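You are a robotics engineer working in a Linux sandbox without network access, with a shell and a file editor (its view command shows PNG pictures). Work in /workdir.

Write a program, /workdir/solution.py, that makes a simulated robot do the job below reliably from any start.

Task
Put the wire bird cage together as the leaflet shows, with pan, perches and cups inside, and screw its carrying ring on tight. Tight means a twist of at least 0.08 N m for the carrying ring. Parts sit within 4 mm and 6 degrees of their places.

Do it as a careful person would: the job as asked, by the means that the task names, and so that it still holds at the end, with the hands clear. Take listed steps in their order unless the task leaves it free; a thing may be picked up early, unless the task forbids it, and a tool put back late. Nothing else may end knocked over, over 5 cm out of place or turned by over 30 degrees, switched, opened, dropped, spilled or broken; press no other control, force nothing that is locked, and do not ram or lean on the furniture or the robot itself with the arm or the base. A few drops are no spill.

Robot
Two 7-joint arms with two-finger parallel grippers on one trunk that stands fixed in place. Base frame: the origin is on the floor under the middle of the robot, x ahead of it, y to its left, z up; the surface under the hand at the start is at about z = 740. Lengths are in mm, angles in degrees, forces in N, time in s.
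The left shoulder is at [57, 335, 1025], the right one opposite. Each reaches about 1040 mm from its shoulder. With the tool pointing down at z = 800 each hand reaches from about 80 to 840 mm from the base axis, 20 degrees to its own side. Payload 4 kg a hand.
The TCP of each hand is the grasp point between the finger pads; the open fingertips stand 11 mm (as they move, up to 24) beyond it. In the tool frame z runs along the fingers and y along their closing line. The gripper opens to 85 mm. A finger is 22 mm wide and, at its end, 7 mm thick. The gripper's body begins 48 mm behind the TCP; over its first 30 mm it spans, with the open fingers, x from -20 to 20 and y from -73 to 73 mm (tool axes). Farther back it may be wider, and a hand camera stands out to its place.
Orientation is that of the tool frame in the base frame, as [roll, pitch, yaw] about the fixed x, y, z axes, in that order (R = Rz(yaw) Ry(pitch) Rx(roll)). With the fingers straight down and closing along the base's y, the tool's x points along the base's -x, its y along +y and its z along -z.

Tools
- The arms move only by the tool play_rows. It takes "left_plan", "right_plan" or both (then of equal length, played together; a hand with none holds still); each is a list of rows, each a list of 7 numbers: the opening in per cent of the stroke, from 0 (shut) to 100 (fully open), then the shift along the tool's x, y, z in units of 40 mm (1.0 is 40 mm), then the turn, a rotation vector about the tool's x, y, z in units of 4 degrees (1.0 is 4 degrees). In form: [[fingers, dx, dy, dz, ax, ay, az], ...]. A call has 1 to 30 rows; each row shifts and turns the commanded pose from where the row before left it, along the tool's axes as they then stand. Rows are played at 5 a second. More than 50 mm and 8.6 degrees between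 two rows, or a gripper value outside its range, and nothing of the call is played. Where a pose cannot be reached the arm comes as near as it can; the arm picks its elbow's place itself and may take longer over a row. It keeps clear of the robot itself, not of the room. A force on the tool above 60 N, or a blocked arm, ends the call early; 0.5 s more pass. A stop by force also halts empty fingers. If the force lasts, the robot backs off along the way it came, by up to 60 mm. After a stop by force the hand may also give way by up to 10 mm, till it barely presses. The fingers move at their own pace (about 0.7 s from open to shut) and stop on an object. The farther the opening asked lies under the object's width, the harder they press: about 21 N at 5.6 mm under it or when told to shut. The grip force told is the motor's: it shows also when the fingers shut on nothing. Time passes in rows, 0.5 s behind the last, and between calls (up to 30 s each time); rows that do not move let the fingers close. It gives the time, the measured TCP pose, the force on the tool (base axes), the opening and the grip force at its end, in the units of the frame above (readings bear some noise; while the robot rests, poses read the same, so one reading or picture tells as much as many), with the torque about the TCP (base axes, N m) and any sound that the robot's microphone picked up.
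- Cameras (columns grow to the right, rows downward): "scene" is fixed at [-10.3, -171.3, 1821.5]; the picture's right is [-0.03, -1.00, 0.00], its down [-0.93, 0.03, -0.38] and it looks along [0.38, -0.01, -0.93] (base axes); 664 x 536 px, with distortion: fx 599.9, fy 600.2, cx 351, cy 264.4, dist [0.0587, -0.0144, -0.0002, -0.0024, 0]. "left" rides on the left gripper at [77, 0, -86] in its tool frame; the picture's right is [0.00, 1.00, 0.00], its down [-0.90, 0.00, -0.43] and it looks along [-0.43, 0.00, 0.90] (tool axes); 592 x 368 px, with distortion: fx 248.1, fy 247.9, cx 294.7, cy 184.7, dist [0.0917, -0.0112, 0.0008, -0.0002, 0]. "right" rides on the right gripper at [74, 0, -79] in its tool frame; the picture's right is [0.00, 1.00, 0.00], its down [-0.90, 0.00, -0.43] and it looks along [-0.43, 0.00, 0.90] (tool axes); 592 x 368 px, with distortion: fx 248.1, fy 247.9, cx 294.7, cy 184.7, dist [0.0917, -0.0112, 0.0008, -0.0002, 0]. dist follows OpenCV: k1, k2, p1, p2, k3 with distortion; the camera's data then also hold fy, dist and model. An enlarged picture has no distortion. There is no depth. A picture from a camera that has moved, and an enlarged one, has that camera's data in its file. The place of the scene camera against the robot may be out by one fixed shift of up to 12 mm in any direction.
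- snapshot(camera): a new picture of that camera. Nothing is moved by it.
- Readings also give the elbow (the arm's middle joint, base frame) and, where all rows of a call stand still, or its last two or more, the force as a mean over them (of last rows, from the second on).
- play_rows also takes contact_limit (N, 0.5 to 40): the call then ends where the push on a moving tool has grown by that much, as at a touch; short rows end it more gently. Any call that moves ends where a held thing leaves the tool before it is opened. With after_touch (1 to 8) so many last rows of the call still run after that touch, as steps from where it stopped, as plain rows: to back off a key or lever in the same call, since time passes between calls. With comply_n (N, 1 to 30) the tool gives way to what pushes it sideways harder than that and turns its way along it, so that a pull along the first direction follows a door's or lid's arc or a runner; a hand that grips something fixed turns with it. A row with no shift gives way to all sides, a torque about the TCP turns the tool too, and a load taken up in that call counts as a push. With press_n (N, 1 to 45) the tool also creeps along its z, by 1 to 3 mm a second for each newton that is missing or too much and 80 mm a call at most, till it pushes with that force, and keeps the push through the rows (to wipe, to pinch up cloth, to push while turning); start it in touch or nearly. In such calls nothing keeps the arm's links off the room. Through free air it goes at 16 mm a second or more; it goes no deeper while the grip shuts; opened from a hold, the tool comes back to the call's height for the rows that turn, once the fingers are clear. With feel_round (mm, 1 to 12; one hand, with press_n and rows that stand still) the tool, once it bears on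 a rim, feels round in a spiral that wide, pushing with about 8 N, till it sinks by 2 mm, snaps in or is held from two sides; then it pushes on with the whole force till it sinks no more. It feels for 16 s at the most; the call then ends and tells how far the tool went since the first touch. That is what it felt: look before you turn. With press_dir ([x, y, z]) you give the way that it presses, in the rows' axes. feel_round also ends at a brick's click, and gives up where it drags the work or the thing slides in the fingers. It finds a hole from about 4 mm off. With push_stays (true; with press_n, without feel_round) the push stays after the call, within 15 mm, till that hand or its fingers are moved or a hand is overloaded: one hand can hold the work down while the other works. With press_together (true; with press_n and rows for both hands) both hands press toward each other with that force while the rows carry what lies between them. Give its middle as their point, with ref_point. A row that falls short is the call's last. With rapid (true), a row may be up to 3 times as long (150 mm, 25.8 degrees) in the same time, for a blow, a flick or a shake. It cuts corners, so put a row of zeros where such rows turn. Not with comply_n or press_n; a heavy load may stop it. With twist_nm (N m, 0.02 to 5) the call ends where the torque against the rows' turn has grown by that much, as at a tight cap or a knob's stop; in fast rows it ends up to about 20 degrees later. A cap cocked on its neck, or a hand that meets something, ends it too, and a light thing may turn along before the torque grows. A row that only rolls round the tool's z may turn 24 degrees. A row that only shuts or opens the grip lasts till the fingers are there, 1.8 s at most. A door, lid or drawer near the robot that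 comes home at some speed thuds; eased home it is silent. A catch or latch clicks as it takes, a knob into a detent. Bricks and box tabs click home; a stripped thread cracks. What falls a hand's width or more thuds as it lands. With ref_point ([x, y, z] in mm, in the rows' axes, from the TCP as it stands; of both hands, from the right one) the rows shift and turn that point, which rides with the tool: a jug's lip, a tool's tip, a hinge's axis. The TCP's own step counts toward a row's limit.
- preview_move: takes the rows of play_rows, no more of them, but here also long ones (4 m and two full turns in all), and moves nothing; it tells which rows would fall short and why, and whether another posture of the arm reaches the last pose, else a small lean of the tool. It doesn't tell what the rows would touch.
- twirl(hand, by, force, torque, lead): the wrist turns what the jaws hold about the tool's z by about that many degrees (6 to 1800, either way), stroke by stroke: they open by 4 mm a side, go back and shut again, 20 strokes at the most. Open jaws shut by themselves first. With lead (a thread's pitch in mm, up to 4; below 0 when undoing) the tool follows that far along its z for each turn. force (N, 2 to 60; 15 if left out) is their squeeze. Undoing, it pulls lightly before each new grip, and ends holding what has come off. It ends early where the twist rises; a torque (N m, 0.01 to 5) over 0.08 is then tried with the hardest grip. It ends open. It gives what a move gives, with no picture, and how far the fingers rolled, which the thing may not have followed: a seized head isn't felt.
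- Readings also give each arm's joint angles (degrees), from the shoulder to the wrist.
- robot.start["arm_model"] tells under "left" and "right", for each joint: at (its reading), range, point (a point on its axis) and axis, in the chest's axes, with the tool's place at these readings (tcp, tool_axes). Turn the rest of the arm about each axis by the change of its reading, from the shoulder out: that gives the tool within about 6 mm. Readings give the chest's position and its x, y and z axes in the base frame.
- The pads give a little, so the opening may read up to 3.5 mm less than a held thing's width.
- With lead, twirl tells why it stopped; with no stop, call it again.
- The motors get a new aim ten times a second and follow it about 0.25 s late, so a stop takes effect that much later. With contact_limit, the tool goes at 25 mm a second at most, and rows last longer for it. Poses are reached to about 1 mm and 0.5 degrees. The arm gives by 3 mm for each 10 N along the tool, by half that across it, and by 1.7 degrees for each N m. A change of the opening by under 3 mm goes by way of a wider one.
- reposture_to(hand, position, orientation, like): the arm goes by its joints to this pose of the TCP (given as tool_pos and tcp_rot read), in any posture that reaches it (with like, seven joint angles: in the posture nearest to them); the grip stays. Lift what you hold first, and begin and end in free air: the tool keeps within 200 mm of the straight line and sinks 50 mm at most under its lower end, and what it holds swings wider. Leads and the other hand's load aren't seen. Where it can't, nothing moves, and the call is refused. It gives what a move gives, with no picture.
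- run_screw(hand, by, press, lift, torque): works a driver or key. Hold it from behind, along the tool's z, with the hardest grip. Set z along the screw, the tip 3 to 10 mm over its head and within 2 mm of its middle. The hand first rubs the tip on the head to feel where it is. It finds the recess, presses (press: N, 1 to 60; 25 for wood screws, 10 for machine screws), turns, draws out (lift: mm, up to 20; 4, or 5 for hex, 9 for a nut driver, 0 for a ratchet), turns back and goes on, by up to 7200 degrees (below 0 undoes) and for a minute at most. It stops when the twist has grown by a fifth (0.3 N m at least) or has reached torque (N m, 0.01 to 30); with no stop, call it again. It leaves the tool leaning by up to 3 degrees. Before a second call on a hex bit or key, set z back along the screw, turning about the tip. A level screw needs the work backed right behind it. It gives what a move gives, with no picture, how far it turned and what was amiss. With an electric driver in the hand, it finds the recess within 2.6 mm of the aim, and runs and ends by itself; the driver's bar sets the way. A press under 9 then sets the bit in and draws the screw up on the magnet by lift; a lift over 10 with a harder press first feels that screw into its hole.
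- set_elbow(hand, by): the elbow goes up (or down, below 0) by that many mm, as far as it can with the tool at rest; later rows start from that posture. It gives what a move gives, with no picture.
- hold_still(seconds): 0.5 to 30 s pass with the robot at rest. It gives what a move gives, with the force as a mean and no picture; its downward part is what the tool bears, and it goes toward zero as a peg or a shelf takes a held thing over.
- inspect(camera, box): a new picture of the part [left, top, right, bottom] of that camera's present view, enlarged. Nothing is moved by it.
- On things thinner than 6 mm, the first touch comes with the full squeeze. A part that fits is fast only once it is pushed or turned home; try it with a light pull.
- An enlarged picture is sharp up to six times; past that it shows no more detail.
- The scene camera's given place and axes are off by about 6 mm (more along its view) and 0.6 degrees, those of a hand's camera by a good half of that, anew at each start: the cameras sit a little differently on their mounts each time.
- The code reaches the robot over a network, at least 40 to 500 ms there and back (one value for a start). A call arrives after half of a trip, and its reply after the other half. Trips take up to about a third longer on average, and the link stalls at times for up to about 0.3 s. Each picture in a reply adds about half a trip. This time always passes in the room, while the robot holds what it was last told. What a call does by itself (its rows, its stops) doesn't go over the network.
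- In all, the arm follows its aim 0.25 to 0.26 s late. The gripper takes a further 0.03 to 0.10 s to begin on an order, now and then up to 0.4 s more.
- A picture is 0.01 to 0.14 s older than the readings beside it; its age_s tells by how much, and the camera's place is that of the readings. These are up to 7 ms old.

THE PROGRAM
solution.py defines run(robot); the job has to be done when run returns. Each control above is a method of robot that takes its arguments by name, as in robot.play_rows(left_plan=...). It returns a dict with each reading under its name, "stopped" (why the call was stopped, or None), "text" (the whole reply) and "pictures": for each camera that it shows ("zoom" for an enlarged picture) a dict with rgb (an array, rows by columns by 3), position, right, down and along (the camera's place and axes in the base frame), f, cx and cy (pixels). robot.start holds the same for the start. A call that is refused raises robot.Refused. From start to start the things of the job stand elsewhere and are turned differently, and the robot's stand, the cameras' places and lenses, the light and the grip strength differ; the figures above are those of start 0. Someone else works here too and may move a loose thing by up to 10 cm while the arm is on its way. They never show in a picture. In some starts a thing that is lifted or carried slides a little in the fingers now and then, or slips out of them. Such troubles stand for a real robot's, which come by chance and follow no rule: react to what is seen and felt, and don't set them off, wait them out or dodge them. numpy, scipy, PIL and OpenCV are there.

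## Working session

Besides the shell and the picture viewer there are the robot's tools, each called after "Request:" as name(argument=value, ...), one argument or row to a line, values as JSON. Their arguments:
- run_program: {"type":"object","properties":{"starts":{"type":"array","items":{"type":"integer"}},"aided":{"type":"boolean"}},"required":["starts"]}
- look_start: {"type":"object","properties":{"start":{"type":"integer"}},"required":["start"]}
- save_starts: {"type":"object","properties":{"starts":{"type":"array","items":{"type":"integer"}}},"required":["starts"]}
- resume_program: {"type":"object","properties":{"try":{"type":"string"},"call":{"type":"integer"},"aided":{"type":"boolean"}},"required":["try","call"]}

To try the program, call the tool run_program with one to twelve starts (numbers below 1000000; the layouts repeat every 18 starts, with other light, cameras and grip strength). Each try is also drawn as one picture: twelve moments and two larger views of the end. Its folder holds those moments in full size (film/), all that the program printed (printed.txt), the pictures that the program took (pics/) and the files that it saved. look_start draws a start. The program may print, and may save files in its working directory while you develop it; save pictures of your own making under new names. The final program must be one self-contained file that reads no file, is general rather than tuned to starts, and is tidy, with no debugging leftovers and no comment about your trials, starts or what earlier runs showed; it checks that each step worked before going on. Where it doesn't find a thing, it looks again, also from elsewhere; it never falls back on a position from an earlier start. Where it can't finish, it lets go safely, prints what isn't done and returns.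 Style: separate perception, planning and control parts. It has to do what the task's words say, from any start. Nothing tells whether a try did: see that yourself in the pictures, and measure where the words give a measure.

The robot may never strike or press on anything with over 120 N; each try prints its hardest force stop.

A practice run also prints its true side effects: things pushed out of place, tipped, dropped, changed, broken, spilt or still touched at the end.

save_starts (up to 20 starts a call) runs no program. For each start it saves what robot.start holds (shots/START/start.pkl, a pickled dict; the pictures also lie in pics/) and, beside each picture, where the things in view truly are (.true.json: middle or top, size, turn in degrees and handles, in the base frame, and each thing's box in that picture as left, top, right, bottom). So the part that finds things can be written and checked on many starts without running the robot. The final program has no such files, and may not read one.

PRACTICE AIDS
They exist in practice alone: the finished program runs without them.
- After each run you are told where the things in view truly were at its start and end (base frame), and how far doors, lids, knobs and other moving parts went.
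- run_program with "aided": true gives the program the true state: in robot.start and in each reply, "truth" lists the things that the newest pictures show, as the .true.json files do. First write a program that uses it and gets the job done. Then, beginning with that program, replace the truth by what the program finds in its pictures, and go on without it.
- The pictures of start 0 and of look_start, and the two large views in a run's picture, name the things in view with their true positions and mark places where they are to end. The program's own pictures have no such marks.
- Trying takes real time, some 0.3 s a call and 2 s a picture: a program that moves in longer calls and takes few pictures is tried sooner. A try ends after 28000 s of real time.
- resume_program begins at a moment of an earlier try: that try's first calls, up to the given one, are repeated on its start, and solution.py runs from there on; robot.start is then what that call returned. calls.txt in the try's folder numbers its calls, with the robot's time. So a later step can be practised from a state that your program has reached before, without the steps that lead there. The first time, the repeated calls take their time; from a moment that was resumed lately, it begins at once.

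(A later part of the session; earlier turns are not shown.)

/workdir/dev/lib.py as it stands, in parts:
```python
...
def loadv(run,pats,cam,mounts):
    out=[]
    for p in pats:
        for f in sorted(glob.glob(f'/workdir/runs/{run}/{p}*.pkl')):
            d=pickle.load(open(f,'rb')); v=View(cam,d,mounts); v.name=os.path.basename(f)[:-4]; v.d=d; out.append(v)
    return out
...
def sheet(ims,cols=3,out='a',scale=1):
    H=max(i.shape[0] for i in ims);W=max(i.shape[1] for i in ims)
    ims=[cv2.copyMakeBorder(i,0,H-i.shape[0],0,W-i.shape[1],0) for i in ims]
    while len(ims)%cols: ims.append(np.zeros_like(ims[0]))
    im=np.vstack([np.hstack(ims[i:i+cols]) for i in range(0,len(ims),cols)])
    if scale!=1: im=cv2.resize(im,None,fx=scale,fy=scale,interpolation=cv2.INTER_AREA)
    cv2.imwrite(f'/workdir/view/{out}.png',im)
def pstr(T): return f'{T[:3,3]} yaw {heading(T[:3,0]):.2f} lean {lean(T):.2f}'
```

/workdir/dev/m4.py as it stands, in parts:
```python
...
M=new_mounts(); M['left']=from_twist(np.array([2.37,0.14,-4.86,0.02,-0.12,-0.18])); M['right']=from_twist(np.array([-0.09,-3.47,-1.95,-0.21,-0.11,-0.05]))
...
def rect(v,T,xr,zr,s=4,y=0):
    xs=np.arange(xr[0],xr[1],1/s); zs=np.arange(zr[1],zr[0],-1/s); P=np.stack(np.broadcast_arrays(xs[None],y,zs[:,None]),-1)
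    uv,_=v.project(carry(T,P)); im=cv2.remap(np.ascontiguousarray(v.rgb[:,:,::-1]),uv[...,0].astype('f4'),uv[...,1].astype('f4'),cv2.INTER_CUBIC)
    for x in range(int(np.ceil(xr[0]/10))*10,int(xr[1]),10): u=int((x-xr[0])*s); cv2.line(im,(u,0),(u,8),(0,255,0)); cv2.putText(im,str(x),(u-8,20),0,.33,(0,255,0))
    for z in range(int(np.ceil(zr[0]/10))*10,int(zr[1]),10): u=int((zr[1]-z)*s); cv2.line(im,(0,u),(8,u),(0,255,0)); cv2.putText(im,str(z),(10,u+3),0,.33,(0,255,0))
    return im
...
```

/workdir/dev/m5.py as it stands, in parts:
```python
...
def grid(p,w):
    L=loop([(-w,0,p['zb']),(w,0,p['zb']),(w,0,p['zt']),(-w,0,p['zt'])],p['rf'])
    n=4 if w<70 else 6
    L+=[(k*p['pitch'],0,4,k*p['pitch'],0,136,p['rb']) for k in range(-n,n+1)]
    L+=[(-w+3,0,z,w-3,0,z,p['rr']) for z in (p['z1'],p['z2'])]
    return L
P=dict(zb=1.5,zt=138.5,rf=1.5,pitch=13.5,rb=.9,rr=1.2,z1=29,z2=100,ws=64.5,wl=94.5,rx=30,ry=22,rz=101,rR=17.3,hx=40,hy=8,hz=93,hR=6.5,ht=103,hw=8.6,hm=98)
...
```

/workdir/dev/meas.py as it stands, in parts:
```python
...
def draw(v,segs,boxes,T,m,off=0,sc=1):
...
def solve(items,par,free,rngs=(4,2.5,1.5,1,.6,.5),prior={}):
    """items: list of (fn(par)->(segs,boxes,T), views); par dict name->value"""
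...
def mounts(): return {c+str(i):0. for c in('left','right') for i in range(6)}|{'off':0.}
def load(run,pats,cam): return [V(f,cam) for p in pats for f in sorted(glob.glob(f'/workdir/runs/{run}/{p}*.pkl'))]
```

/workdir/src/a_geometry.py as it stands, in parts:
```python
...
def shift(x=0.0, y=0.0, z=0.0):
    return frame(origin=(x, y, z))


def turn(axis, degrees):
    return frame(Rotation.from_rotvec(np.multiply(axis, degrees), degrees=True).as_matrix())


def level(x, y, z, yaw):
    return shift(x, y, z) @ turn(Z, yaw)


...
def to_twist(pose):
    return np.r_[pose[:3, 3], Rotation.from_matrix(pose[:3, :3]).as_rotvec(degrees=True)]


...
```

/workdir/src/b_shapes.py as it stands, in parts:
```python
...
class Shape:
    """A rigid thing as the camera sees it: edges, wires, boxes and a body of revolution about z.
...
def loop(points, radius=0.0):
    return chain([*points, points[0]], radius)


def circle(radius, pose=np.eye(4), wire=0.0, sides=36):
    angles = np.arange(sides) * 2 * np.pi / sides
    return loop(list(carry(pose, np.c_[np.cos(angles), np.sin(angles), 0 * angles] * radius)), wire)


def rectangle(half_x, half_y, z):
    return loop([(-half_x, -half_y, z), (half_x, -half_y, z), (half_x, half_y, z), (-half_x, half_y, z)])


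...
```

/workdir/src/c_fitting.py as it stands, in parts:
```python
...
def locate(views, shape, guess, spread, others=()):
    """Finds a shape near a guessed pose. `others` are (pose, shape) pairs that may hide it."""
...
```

View /workdir/view/a.png

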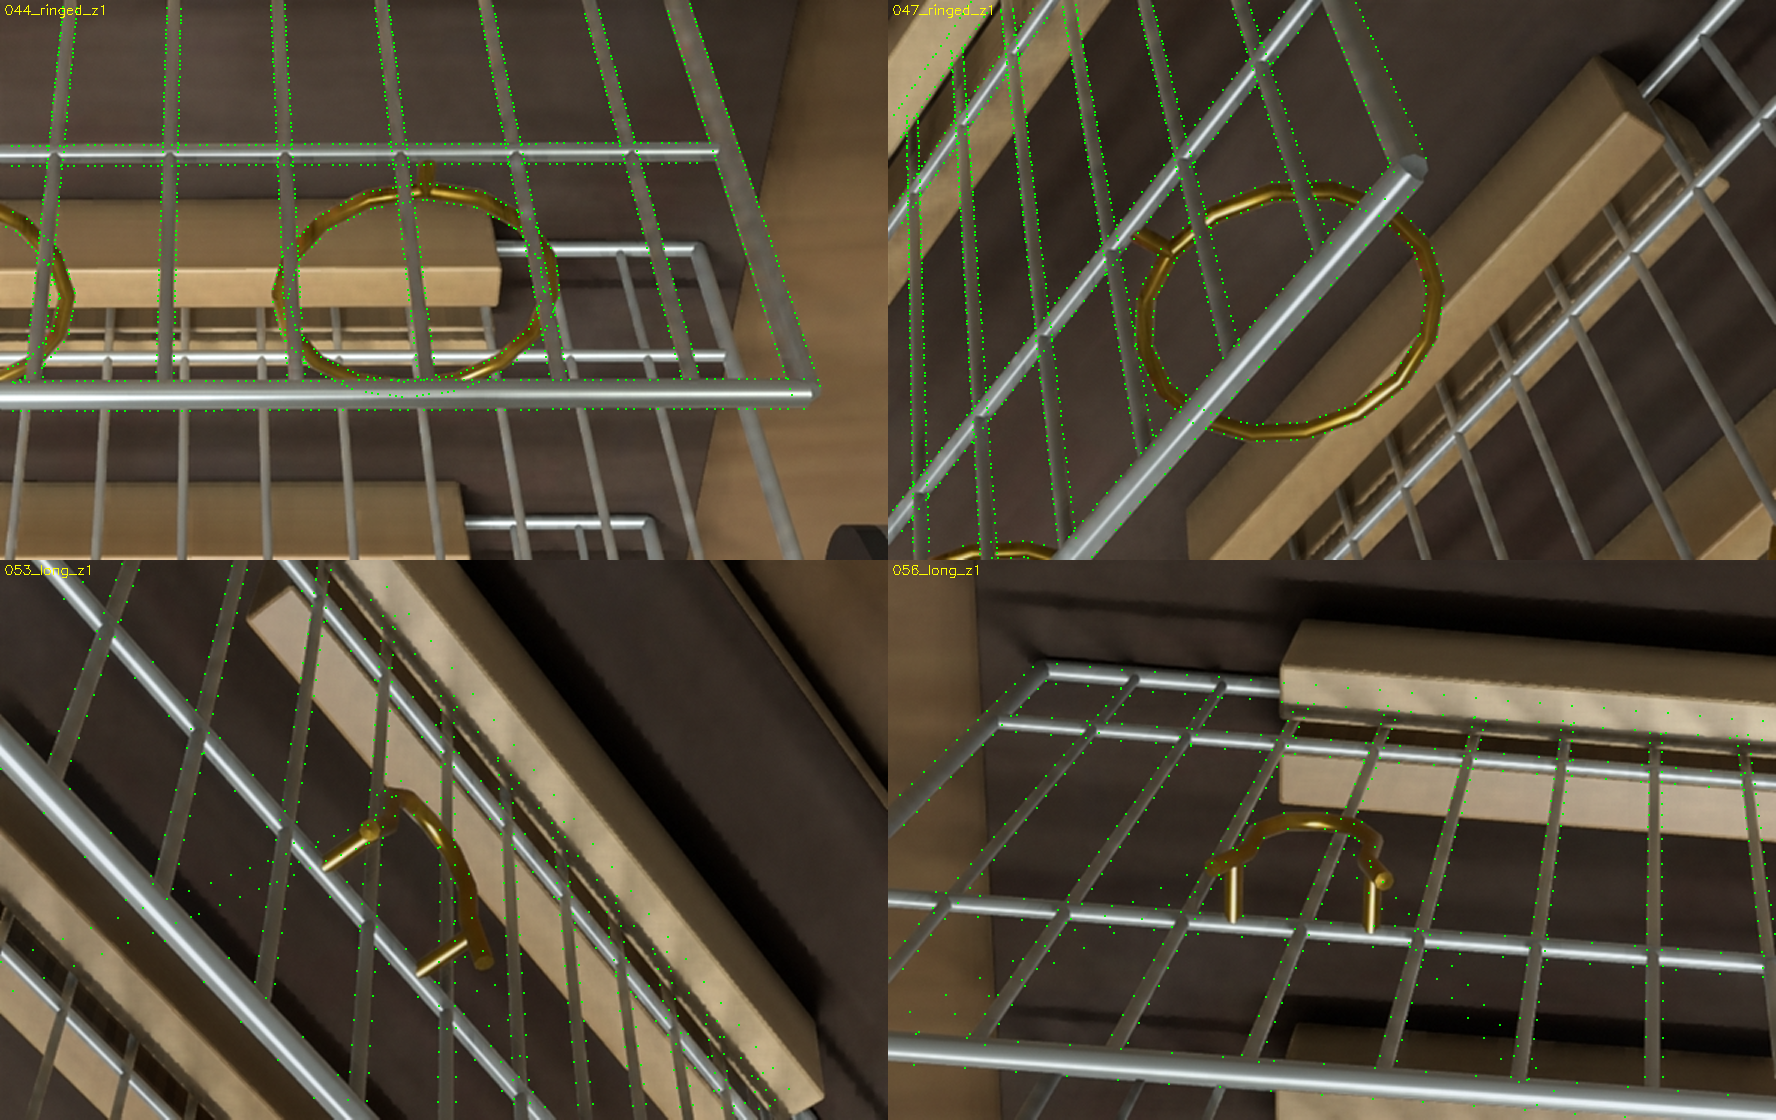

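```bash
cd /workdir/dev && cat > m6.py <<'E'
from m5 import *
P.update(rf=1.3,rb=.85,rr=1.05,pitch=13.43,z1=28.9,z2=99.8,ws=65,wl=95.1,zb=1.3,zt=138.6)
ims=[]
vs=loadv('007_start16',['052','055','056','053','050'],'left',M)
f=locate(vs[:4],Shape(grid(P,95.1)),level(557,156.1,750.4,-94.7)@turn(X,-4.3),(1,1,1,.5,.3,.5)); print(pstr(f.pose),f.quality)
ims.append(rect(vs[3],f.pose,(-58,-24),(76,112),12,7.8)); ims.append(rect(vs[2],f.pose,(-58,-24),(76,112),12,7.8))
vs=loadv('007_start16',['041'],'left',M)+loadv('005_start16',['041','039','049','050'],'left',M)
Q=dict(P); L=loop([(-65,0,1.3),(65,0,1.3),(65,0,138.6),(-65,0,138.6)],1.3)+[(k*13.43,0,4,k*13.43,0,136,.85) for k in range(-4,5)]
f=locate(vs,Shape(L),level(327.5,176,750,-94.6)@turn(X,4),(1.5,1.5,.5,.7,.2,.5)); print(pstr(f.pose),f.quality)
ims.append(rect(vs[0],f.pose,(-72,72),(-4,144),3))
# rack from above
R=level(429.8,132.3,740.7,-94.6)
v=loadv('005_start16',['039'],'left',M)[0]
def top(v,T,xr,yr,s,z): return rect(v,T@shift(0,0,z)@turn(X,-90),xr,yr,s)
ims2=[top(v,R,(-150,150),(-175,175),2,9),top(v,R,(-150,150),(-175,175),2,31)]
v=loadv('005_start16',['047'],'left',M)[0]
ims2.append(top(v,R,(0,150),(-175,0),4,24))
sheet(ims,3,'a'); sheet(ims2,3,'b')
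E
python3 m6.py
```

```text
[557.05 156.15 750.15] yaw -94.67 lean 4.30 0.8328571428571429
[325.83 175.9  750.24] yaw -95.00 lean 2.61 0.448130081300813
```

View /workdir/view/a.png

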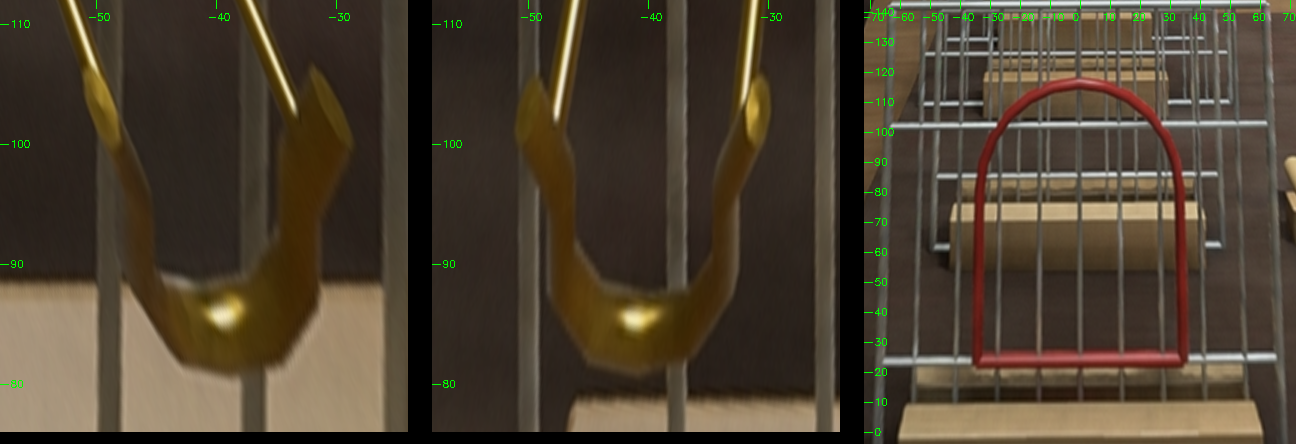

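View /workdir/view/b.png

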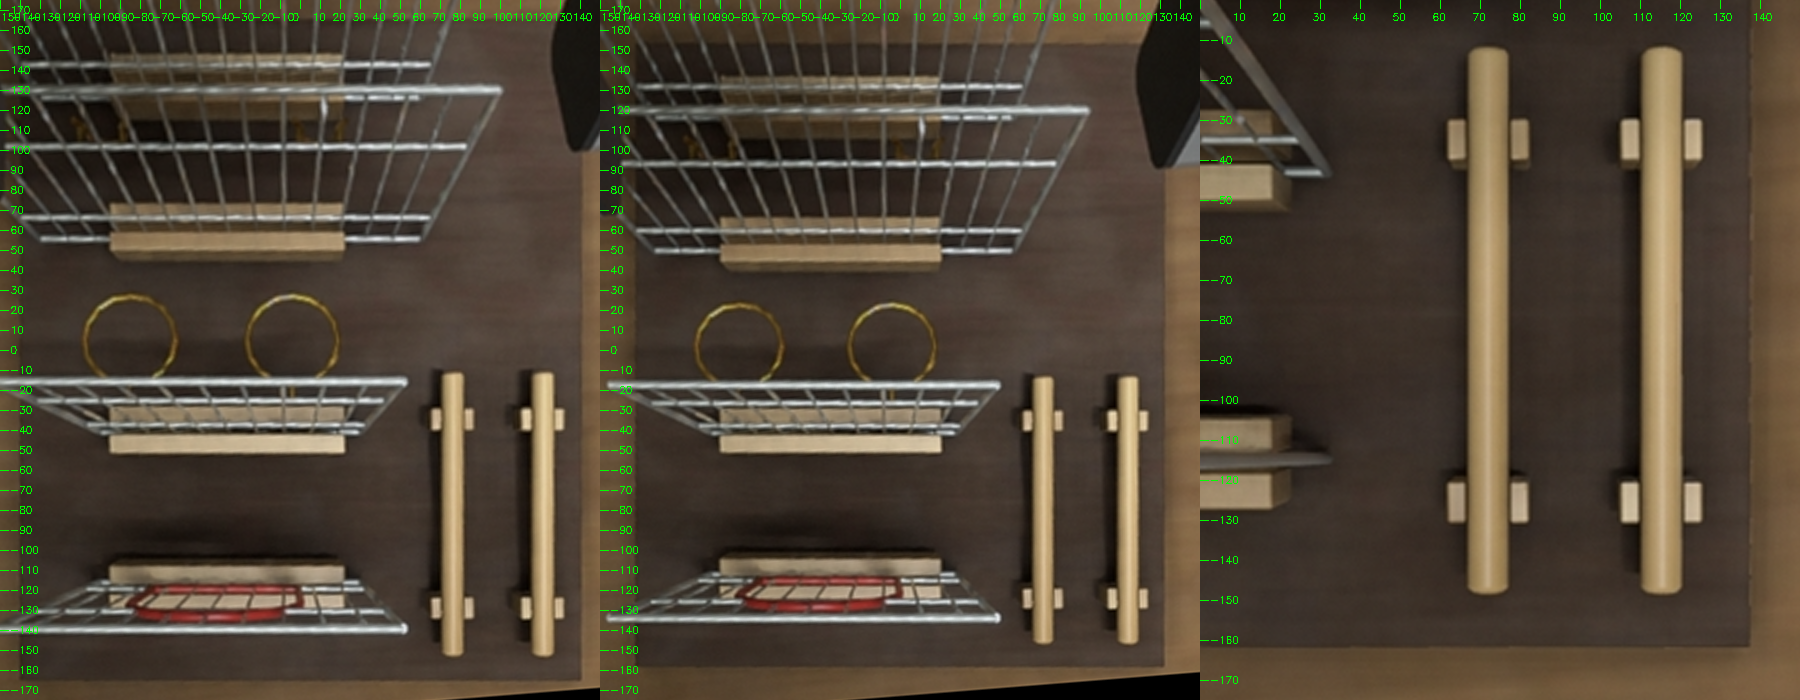

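```bash
cd /workdir/dev && cat > m7.py <<'E'
from m5 import *
par=meas.mounts()|{'off':-.5}|{f'{c}{i}':v for c in('left','right') for i,v in enumerate(to_twist(M[c]))}
def boxtop(b): (x0,y0,z0),(x1,y1,z1)=b; return loop([(x0,y0,z1),(x1,y0,z1),(x1,y1,z1),(x0,y1,z1)])
def rack(p):
    bx=[box((p['x0'],p['x1']),(p[f's{i}']+s*p['g'],p[f's{i}']+s*p['w']),(9,31)) for i in range(4) for s in(-1,1)]
    L=[l for b in bx for l in boxtop(b)]+rectangle(140,165,p['bz'])
    L+=[(x,p['py']-66,p['pz'],x,p['py']+66,p['pz'],5) for x in(p['p0'],p['p1'])]
    return np.array(L),bx,level(p['x'],p['y'],p['z'],p['yaw'])
vs=meas.load('005_start16',['039','041','043','045','047','049'],'left')+meas.load('007_start16',['041','043','046','055'],'left')
p=par|dict(x0=-90,x1=20,s0=-115,s1=-40,s2=55,s3=125,g=2.3,w=10.3,bz=9,py=-80,pz=24,p0=72,p1=115,x=429.8,y=132.3,z=740.7,yaw=-94.6)
p=meas.solve([(rack,vs)],p,['x','y','yaw','z','s0','s1','s2','s3','x0','x1'],rngs=(3,2,1.5,1))
p=meas.solve([(rack,vs)],p,['x','y','yaw','z','s0','s1','s2','s3','x0','x1','g','w','pz','p0','p1','bz'],rngs=(1.5,1,.7,.7))
def roof(p):
    L=rectangle(p['L'],p['W'],p['t'])+rectangle(p['L']-p['fw'],p['W']-p['fw'],p['t'])+rectangle(p['L'],p['W'],0)
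    L+=circle(p['hr'],shift(z=p['hz']))+circle(p['cr'],shift(z=p['cz']))+[(0,0,p['hz']+1,0,0,83,p['sr'])]+rectangle(p['wx'],p['wy'],p['wz'])
    L=np.array(L); L[-4:,6]=.9
    return L,[box((-111,111),(-81,-66),(0,p['t'])),box((-111,111),(81,66),(0,p['t'])),box((-111,-96),(-81,81),(0,p['t'])),box((111,96),(-81,81),(0,p['t'])),box((-10,10),(-10,10),(50,p['hz']))],level(p['x'],p['y'],749.1,p['yaw'])
vr=meas.load('005_start16',['013','014','015','017','018','019'],'right')
q=par|dict(L=111,W=81,t=10,fw=16,hr=13,hz=75,cr=17,cz=56,sr=3,wx=78,wy=54,wz=40,x=519,y=-426,yaw=-89)
q=meas.solve([(roof,vr)],q,['x','y','yaw','t','fw','hr','hz','cr','cz'],rngs=(4,3,2,1.5,1))
q=meas.solve([(roof,vr)],q,['x','y','yaw','t','fw','hr','hz','cr','cz','L','W','wx','wy','wz'],rngs=(3,2,1.5,1,.7))
ims=[meas.draw(v,*roof(q),to_twist(M['right']),-.5) for v in vr[1:]]+[meas.draw(vs[2],*rack(p),to_twist(M['left']),-.5)]
sheet(ims,3,'a')
ims=[]
for pat,T in(('030',level(316,-656,740,-60-90)),('025',level(494,-698,740,-170)),('023',level(494,-698,740,-110))):
    v=loadv('005_start16',[pat],'right',M)[0]; ims.append(rect(v,T,(-25,25),(-12,54),9))
v=loadv('005_start16',['028'],'right',M)[0]; ims.append(rect(v,shift(264,-584,757)@turn(X,-90),(-30,30),(-33,33),9))
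sheet(ims,4,'b')
E
python3 m7.py
```

```text
039:0.57 041:0.32 043:0.22 045:0.44 047:0.35 049:0.51 041:0.51 043:0.43 046:0.35 055:0.51 {'x': 429.64, 'y': 131.79, 'yaw': -94.63, 'z': 740.93, 's0': -114.57, 's1': -40.08, 's2': 55.36, 's3': 125.18, 'x0': -90.53, 'x1': 19.66}
039:0.23 041:0.18 043:0.17 045:0.23 047:0.11 049:0.26 041:0.25 043:0.49 046:0.22 055:0.30 {'x': 429.84, 'y': 132.26, 'yaw': -94.65, 'z': 740.62, 's0': -115.31, 's1': -39.92, 's2': 55.44, 's3': 125.64, 'x0': -90.07, 'x1': 20.29, 'g': 2.45, 'w': 11.06, 'pz': 26.29, 'p0': 72.18, 'p1': 115.24, 'bz': 10.03}
013:0.37 014:0.13 015:0.19 017:0.37 018:0.23 019:0.41 {'x': 518.56, 'y': -425.54, 'yaw': -88.7, 't': 10.09, 'fw': 13.58, 'hr': 12.43, 'hz': 76.32, 'cr': 17.1, 'cz': 58.04}
013:0.11 014:0.14 015:0.17 017:0.12 018:0.18 019:0.13 {'x': 519.06, 'y': -425.53, 'yaw': -88.63, 't': 9.38, 'fw': 14.26, 'hr': 12.66, 'hz': 76.08, 'cr': 17.15, 'cz': 57.74, 'L': 111.89, 'W': 81.75, 'wx': 74.55, 'wy': 52.28, 'wz': 41.93}
```

View /workdir/view/a.png

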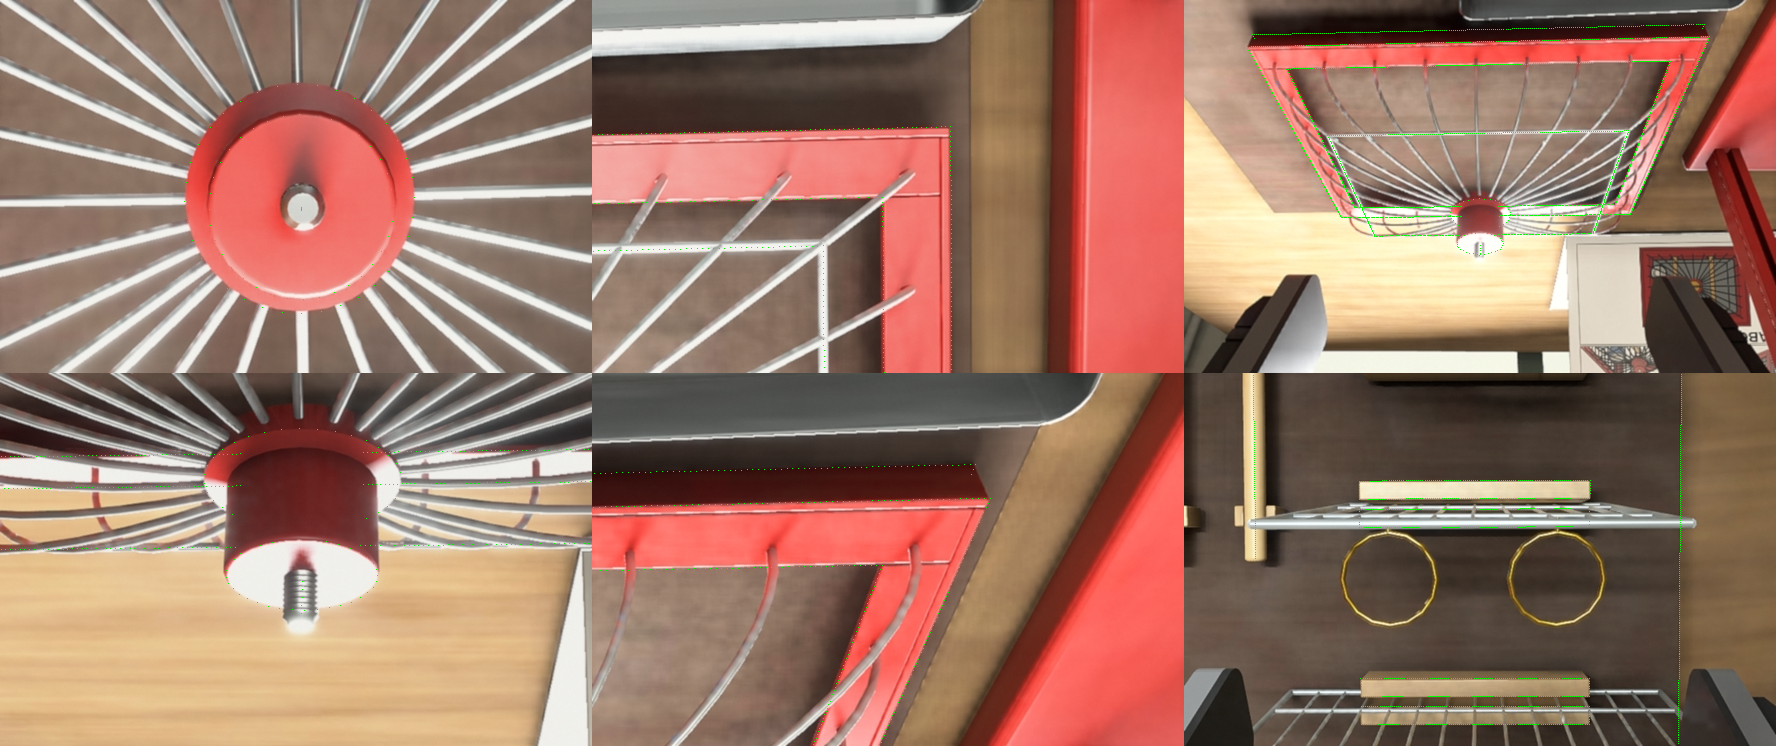

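View /workdir/view/b.png

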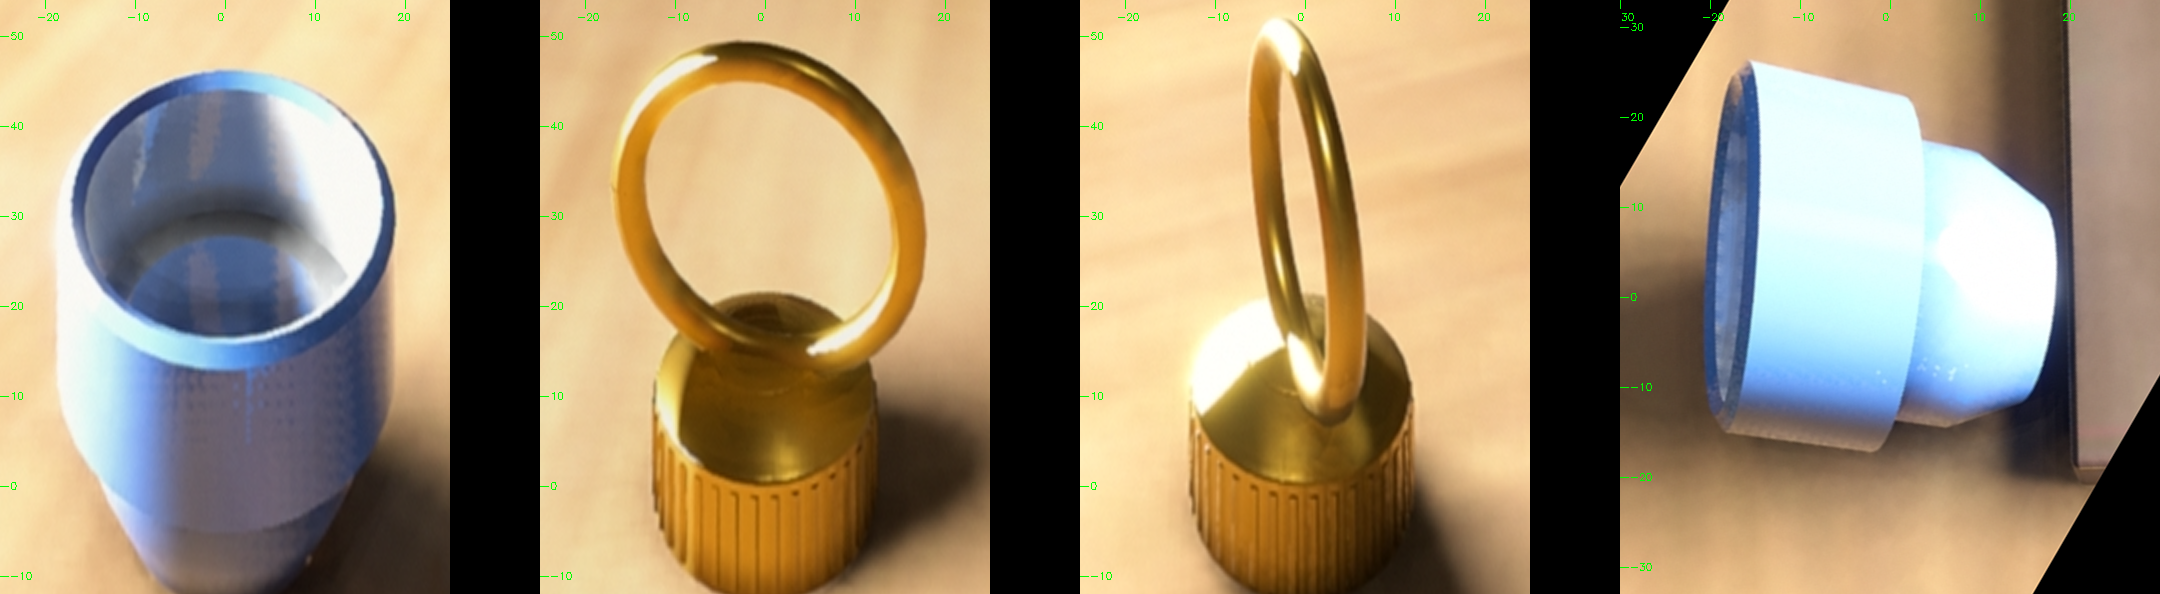

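```bash
cd /workdir && ls -la . src dev runs && cat src/a_geometry.py src/b_shapes.py
```

```text
.:
total 44
drwxr-xr-x  9 agent agent 4096 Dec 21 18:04 .
drwxr-xr-x 22 root  root  4096 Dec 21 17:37 ..
drwxr-xr-x  2 agent agent 4096 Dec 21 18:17 dev
drwxr-xr-x  2 agent agent 4096 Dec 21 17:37 pics
drwxr-xr-x  8 agent agent 4096 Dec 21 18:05 runs
drwxr-xr-x 20 agent agent 4096 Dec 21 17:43 shots
-rw-r--r--  1 agent agent 5031 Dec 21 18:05 solution.py
drwxr-xr-x  2 agent agent 4096 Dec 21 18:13 src
drwxr-xr-x  3 agent agent 4096 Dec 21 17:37 start0
drwxr-xr-x  2 agent agent 4096 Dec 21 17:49 view

dev:
total 92
drwxr-xr-x 2 agent agent 4096 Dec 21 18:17 .
drwxr-xr-x 9 agent agent 4096 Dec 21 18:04 ..
-rw-r--r-- 1 agent agent  787 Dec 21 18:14 cal16.pkl
-rw-r--r-- 1 agent agent  540 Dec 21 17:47 e1.py
-rw-r--r-- 1 agent agent 1940 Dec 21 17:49 e2.py
-rw-r--r-- 1 agent agent 1494 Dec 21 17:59 e3.py
-rw-r--r-- 1 agent agent 1282 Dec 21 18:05 e4.py
-rw-r--r-- 1 agent agent 3749 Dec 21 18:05 ex.py
-rw-r--r-- 1 agent agent 1586 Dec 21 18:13 lib.py
-rw-r--r-- 1 agent agent 1743 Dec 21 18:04 m1.py
-rw-r--r-- 1 agent agent  749 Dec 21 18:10 m2.py
-rw-r--r-- 1 agent agent  670 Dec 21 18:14 m3.py
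-rw-r--r-- 1 agent agent 1512 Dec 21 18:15 m4.py
-rw-r--r-- 1 agent agent 2601 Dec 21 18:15 m5.py
-rw-r--r-- 1 agent agent 1180 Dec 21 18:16 m6.py
-rw-r--r-- 1 agent agent 2438 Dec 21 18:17 m7.py
-rw-r--r-- 1 agent agent 5138 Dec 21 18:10 meas.py
-rw-r--r-- 1 agent agent  737 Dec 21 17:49 mont.py
-rw-r--r-- 1 agent agent  770 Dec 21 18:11 par.pkl
-rw-r--r-- 1 agent agent  487 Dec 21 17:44 truths.py
-rw-r--r-- 1 agent agent  625 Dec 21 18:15 walls16.pkl

runs:
total 32
drwxr-xr-x 8 agent agent 4096 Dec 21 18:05 .
drwxr-xr-x 9 agent agent 4096 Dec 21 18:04 ..
drwxr-xr-x 3 agent agent 4096 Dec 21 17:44 002_start1
drwxr-xr-x 4 agent agent 4096 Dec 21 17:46 003_start4
drwxr-xr-x 4 agent agent 4096 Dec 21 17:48 004_start4
drwxr-xr-x 4 agent agent 4096 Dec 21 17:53 005_start16
drwxr-xr-x 4 agent agent 4096 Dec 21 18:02 006_start16
drwxr-xr-x 4 agent agent 4096 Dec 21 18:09 007_start16

src:
total 32
drwxr-xr-x 2 agent agent  4096 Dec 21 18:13 .
drwxr-xr-x 9 agent agent  4096 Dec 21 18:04 ..
-rw-r--r-- 1 agent agent  1930 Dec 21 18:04 a_geometry.py
-rw-r--r-- 1 agent agent  5443 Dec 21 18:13 b_shapes.py
-rw-r--r-- 1 agent agent 11153 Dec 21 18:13 c_fitting.py
import itertools
from dataclasses import dataclass, field

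import cv2
import numpy as np
from scipy.spatial.transform import Rotation


# ----------------------------------------------------------------------------
# Rigid frames (4 x 4 matrices; mm and degrees)
# ----------------------------------------------------------------------------

X, Y, Z = np.eye(3)


def frame(axes=np.eye(3), origin=(0, 0, 0)):
    result = np.eye(4)
    result[:3, :3] = axes
    result[:3, 3] = origin
    return result


def shift(x=0.0, y=0.0, z=0.0):
    return frame(origin=(x, y, z))


def turn(axis, degrees):
    return frame(Rotation.from_rotvec(np.multiply(axis, degrees), degrees=True).as_matrix())


def level(x, y, z, yaw):
    return shift(x, y, z) @ turn(Z, yaw)


def inverse(pose):
    return frame(pose[:3, :3].T, -pose[:3, :3].T @ pose[:3, 3])


def carry(pose, points):
    """Points of the frame `pose`, expressed in its parent."""
    return np.asarray(points, float) @ pose[:3, :3].T + pose[:3, 3]


def from_twist(twist):
    """The frame for three shifts and a rotation vector."""
    return frame(Rotation.from_rotvec(twist[3:], degrees=True).as_matrix(), twist[:3])


def to_twist(pose):
    return np.r_[pose[:3, 3], Rotation.from_matrix(pose[:3, :3]).as_rotvec(degrees=True)]


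def apart(first, second):
    """Distance and angle between two frames."""
    twist = to_twist(inverse(first) @ second)
    return np.linalg.norm(twist[:3]), np.linalg.norm(twist[3:])


def heading(vector):
    return np.degrees(np.arctan2(vector[1], vector[0]))


def lean(pose):
    """Angle between a frame's z and the vertical."""
    return np.degrees(np.arccos(np.clip(pose[2, 2], -1, 1)))


def unit(vectors):
    vectors = np.asarray(vectors, float)
    return vectors / np.maximum(np.linalg.norm(vectors, axis=-1, keepdims=True), 1e-9)


def wrapped(degrees, period=360):
    return (degrees + period / 2) % period - period / 2


# ----------------------------------------------------------------------------
# Perception: shapes
# ----------------------------------------------------------------------------

class Shape:
    """A rigid thing as the camera sees it: edges, wires, boxes and a body of revolution about z.

    `lines` are rows of two ends and a wire radius (0 for a plain edge);
    `profile` is a list of (radius, height) from the bottom up.
    """

    def __init__(self, lines=(), boxes=(), profile=()):
        self.lines = np.array(lines, float).reshape(-1, 7)
        self.boxes = np.array(boxes, float).reshape(-1, 2, 3)
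        self.profile = np.array(profile, float).reshape(-1, 2)
        ends = np.vstack([self.lines[:, :3], self.lines[:, 3:6], self.boxes.reshape(-1, 3),
                          *(np.c_[side * self.profile[:, [0, 0]], self.profile[:, 1]] for side in (-1, 1))])
        self.low, self.high = ends.min(0), ends.max(0)
        self.middle = (self.low + self.high) / 2

    def corners(self):
        return np.array(list(itertools.product(*zip(self.low, self.high))))

    def flanks(self, eye):
        """The straight sides of the body of revolution, as seen from `eye`."""
        lines = []
        for (r0, z0), (r1, z1) in zip(self.profile, self.profile[1:]):
            if z1 - z0 < 2:
                continue
            cosine = (r0 + (r1 - r0) * (eye[2] - z0) / (z1 - z0)) / max(np.hypot(*eye[:2]), 1e-6)
            if abs(cosine) < 1:
                for angle in np.arctan2(eye[1], eye[0]) + np.array([-1, 1]) * np.arccos(cosine):
                    c, s = np.cos(angle), np.sin(angle)
                    lines.append((r0 * c, r0 * s, z0, r1 * c, r1 * s, z1, 0))
        return np.array(lines).reshape(-1, 7)

    def outline(self, eye, spacing):
        """Points, directions and wire radii along all lines that `eye` can see."""
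        lines = np.vstack([self.lines, self.flanks(eye)])
        spans = lines[:, 3:6] - lines[:, :3]
        ends = np.cumsum(np.linalg.norm(spans, axis=1))
        walked = np.arange(spacing / 2, ends[-1], spacing)
        index = np.searchsorted(ends, walked)
        tangents = unit(spans)[index]
        points = lines[index, 3:6] - tangents * (ends[index] - walked)[:, None]
        seen = ~self.hides(points, eye)
        return points[seen], tangents[seen], lines[index, 6][seen]

    def hides(self, points, eye):
        """Which points have a solid part of this shape between them and `eye`."""
        way = eye - points
        way = np.where(abs(way) < 1e-9, 1e-9, way)
        hidden = np.zeros(len(points), bool)
        for low, high in self.boxes:
            first, second = (low + 0.1 - points) / way, (high - 0.1 - points) / way
            enter, leave = np.minimum(first, second).max(1), np.maximum(first, second).min(1)
            hidden |= (leave > np.maximum(enter, 0)) & (enter < 1)
        if len(self.profile):
            radii, heights = self.profile.T
            steps = np.geomspace(0.6, 2.5 * max(np.ptp(heights), radii.max()), 14)
            probes = points[:, None] + unit(way)[:, None] * steps[:, None]
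            wall = np.interp(probes[..., 2], heights, radii, left=0, right=0)
            inside = (np.hypot(probes[..., 0], probes[..., 1]) < wall - 0.15) & (probes[..., 2] < heights[-1] - 0.1)
            hidden |= (inside & (probes[..., 2] > heights[0] + 0.1)).any(1)
        return hidden


def chain(points, radius=0.0):
    return [(*a, *b, radius) for a, b in zip(points, points[1:])]


def loop(points, radius=0.0):
    return chain([*points, points[0]], radius)


def circle(radius, pose=np.eye(4), wire=0.0, sides=36):
    angles = np.arange(sides) * 2 * np.pi / sides
    return loop(list(carry(pose, np.c_[np.cos(angles), np.sin(angles), 0 * angles] * radius)), wire)


def rectangle(half_x, half_y, z):
    return loop([(-half_x, -half_y, z), (half_x, -half_y, z), (half_x, half_y, z), (-half_x, half_y, z)])


def box(xs, ys, zs):
    return tuple(zip(sorted(xs), sorted(ys), sorted(zs)))


BASE_HALF = (118.0, 88.0)
FLOOR_Z = 14.0
POST_TOP = 156.0
WALL_AT = (100.5, 70.5)


def base_shape():
    """The plate with four posts; each post has a slot toward either neighbour."""
    lines = rectangle(BASE_HALF[0] - 0.4, BASE_HALF[1] - 0.4, FLOOR_Z - 0.4)
    boxes = [box((-BASE_HALF[0] + 0.4, BASE_HALF[0] - 0.4), (-BASE_HALF[1] + 0.4, BASE_HALF[1] - 0.4), (0, FLOOR_Z - 0.4))]
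    inner, bottom, slot, outer = -7.7, -3.3, 2.05, 7.8
    section = np.array([(outer, outer), (inner, outer), (inner, slot), (bottom, slot), (bottom, -slot),
                        (inner, -slot), (inner, inner), (-slot, inner), (-slot, bottom), (slot, bottom),
                        (slot, inner), (outer, inner)])
    blocks = np.array([(bottom, outer, bottom, outer), (inner, bottom, slot, outer),
                       (slot, outer, inner, bottom), (inner, -slot, inner, -slot)])
    for sides in itertools.product((-1, 1), repeat=2):
        corners = (section + WALL_AT) * sides
        rim = loop([(x, y, POST_TOP) for x, y in corners])
        lines += [rim[k] for k in (0, 1, 2, 3, 4, 5, 6, 7, 8, 9, 10, 11)]
        lines += [(x, y, FLOOR_Z + 20, x, y, POST_TOP - 2, 0) for x, y in corners[[0, 1, 2, 5, 6, 7, 10, 11]]]
        boxes += [box((block[:2] + WALL_AT[0]) * sides[0], (block[2:] + WALL_AT[1]) * sides[1], (FLOOR_Z, POST_TOP))
                  for block in blocks]
    return Shape(lines, boxes)


BASE = base_shape()
```

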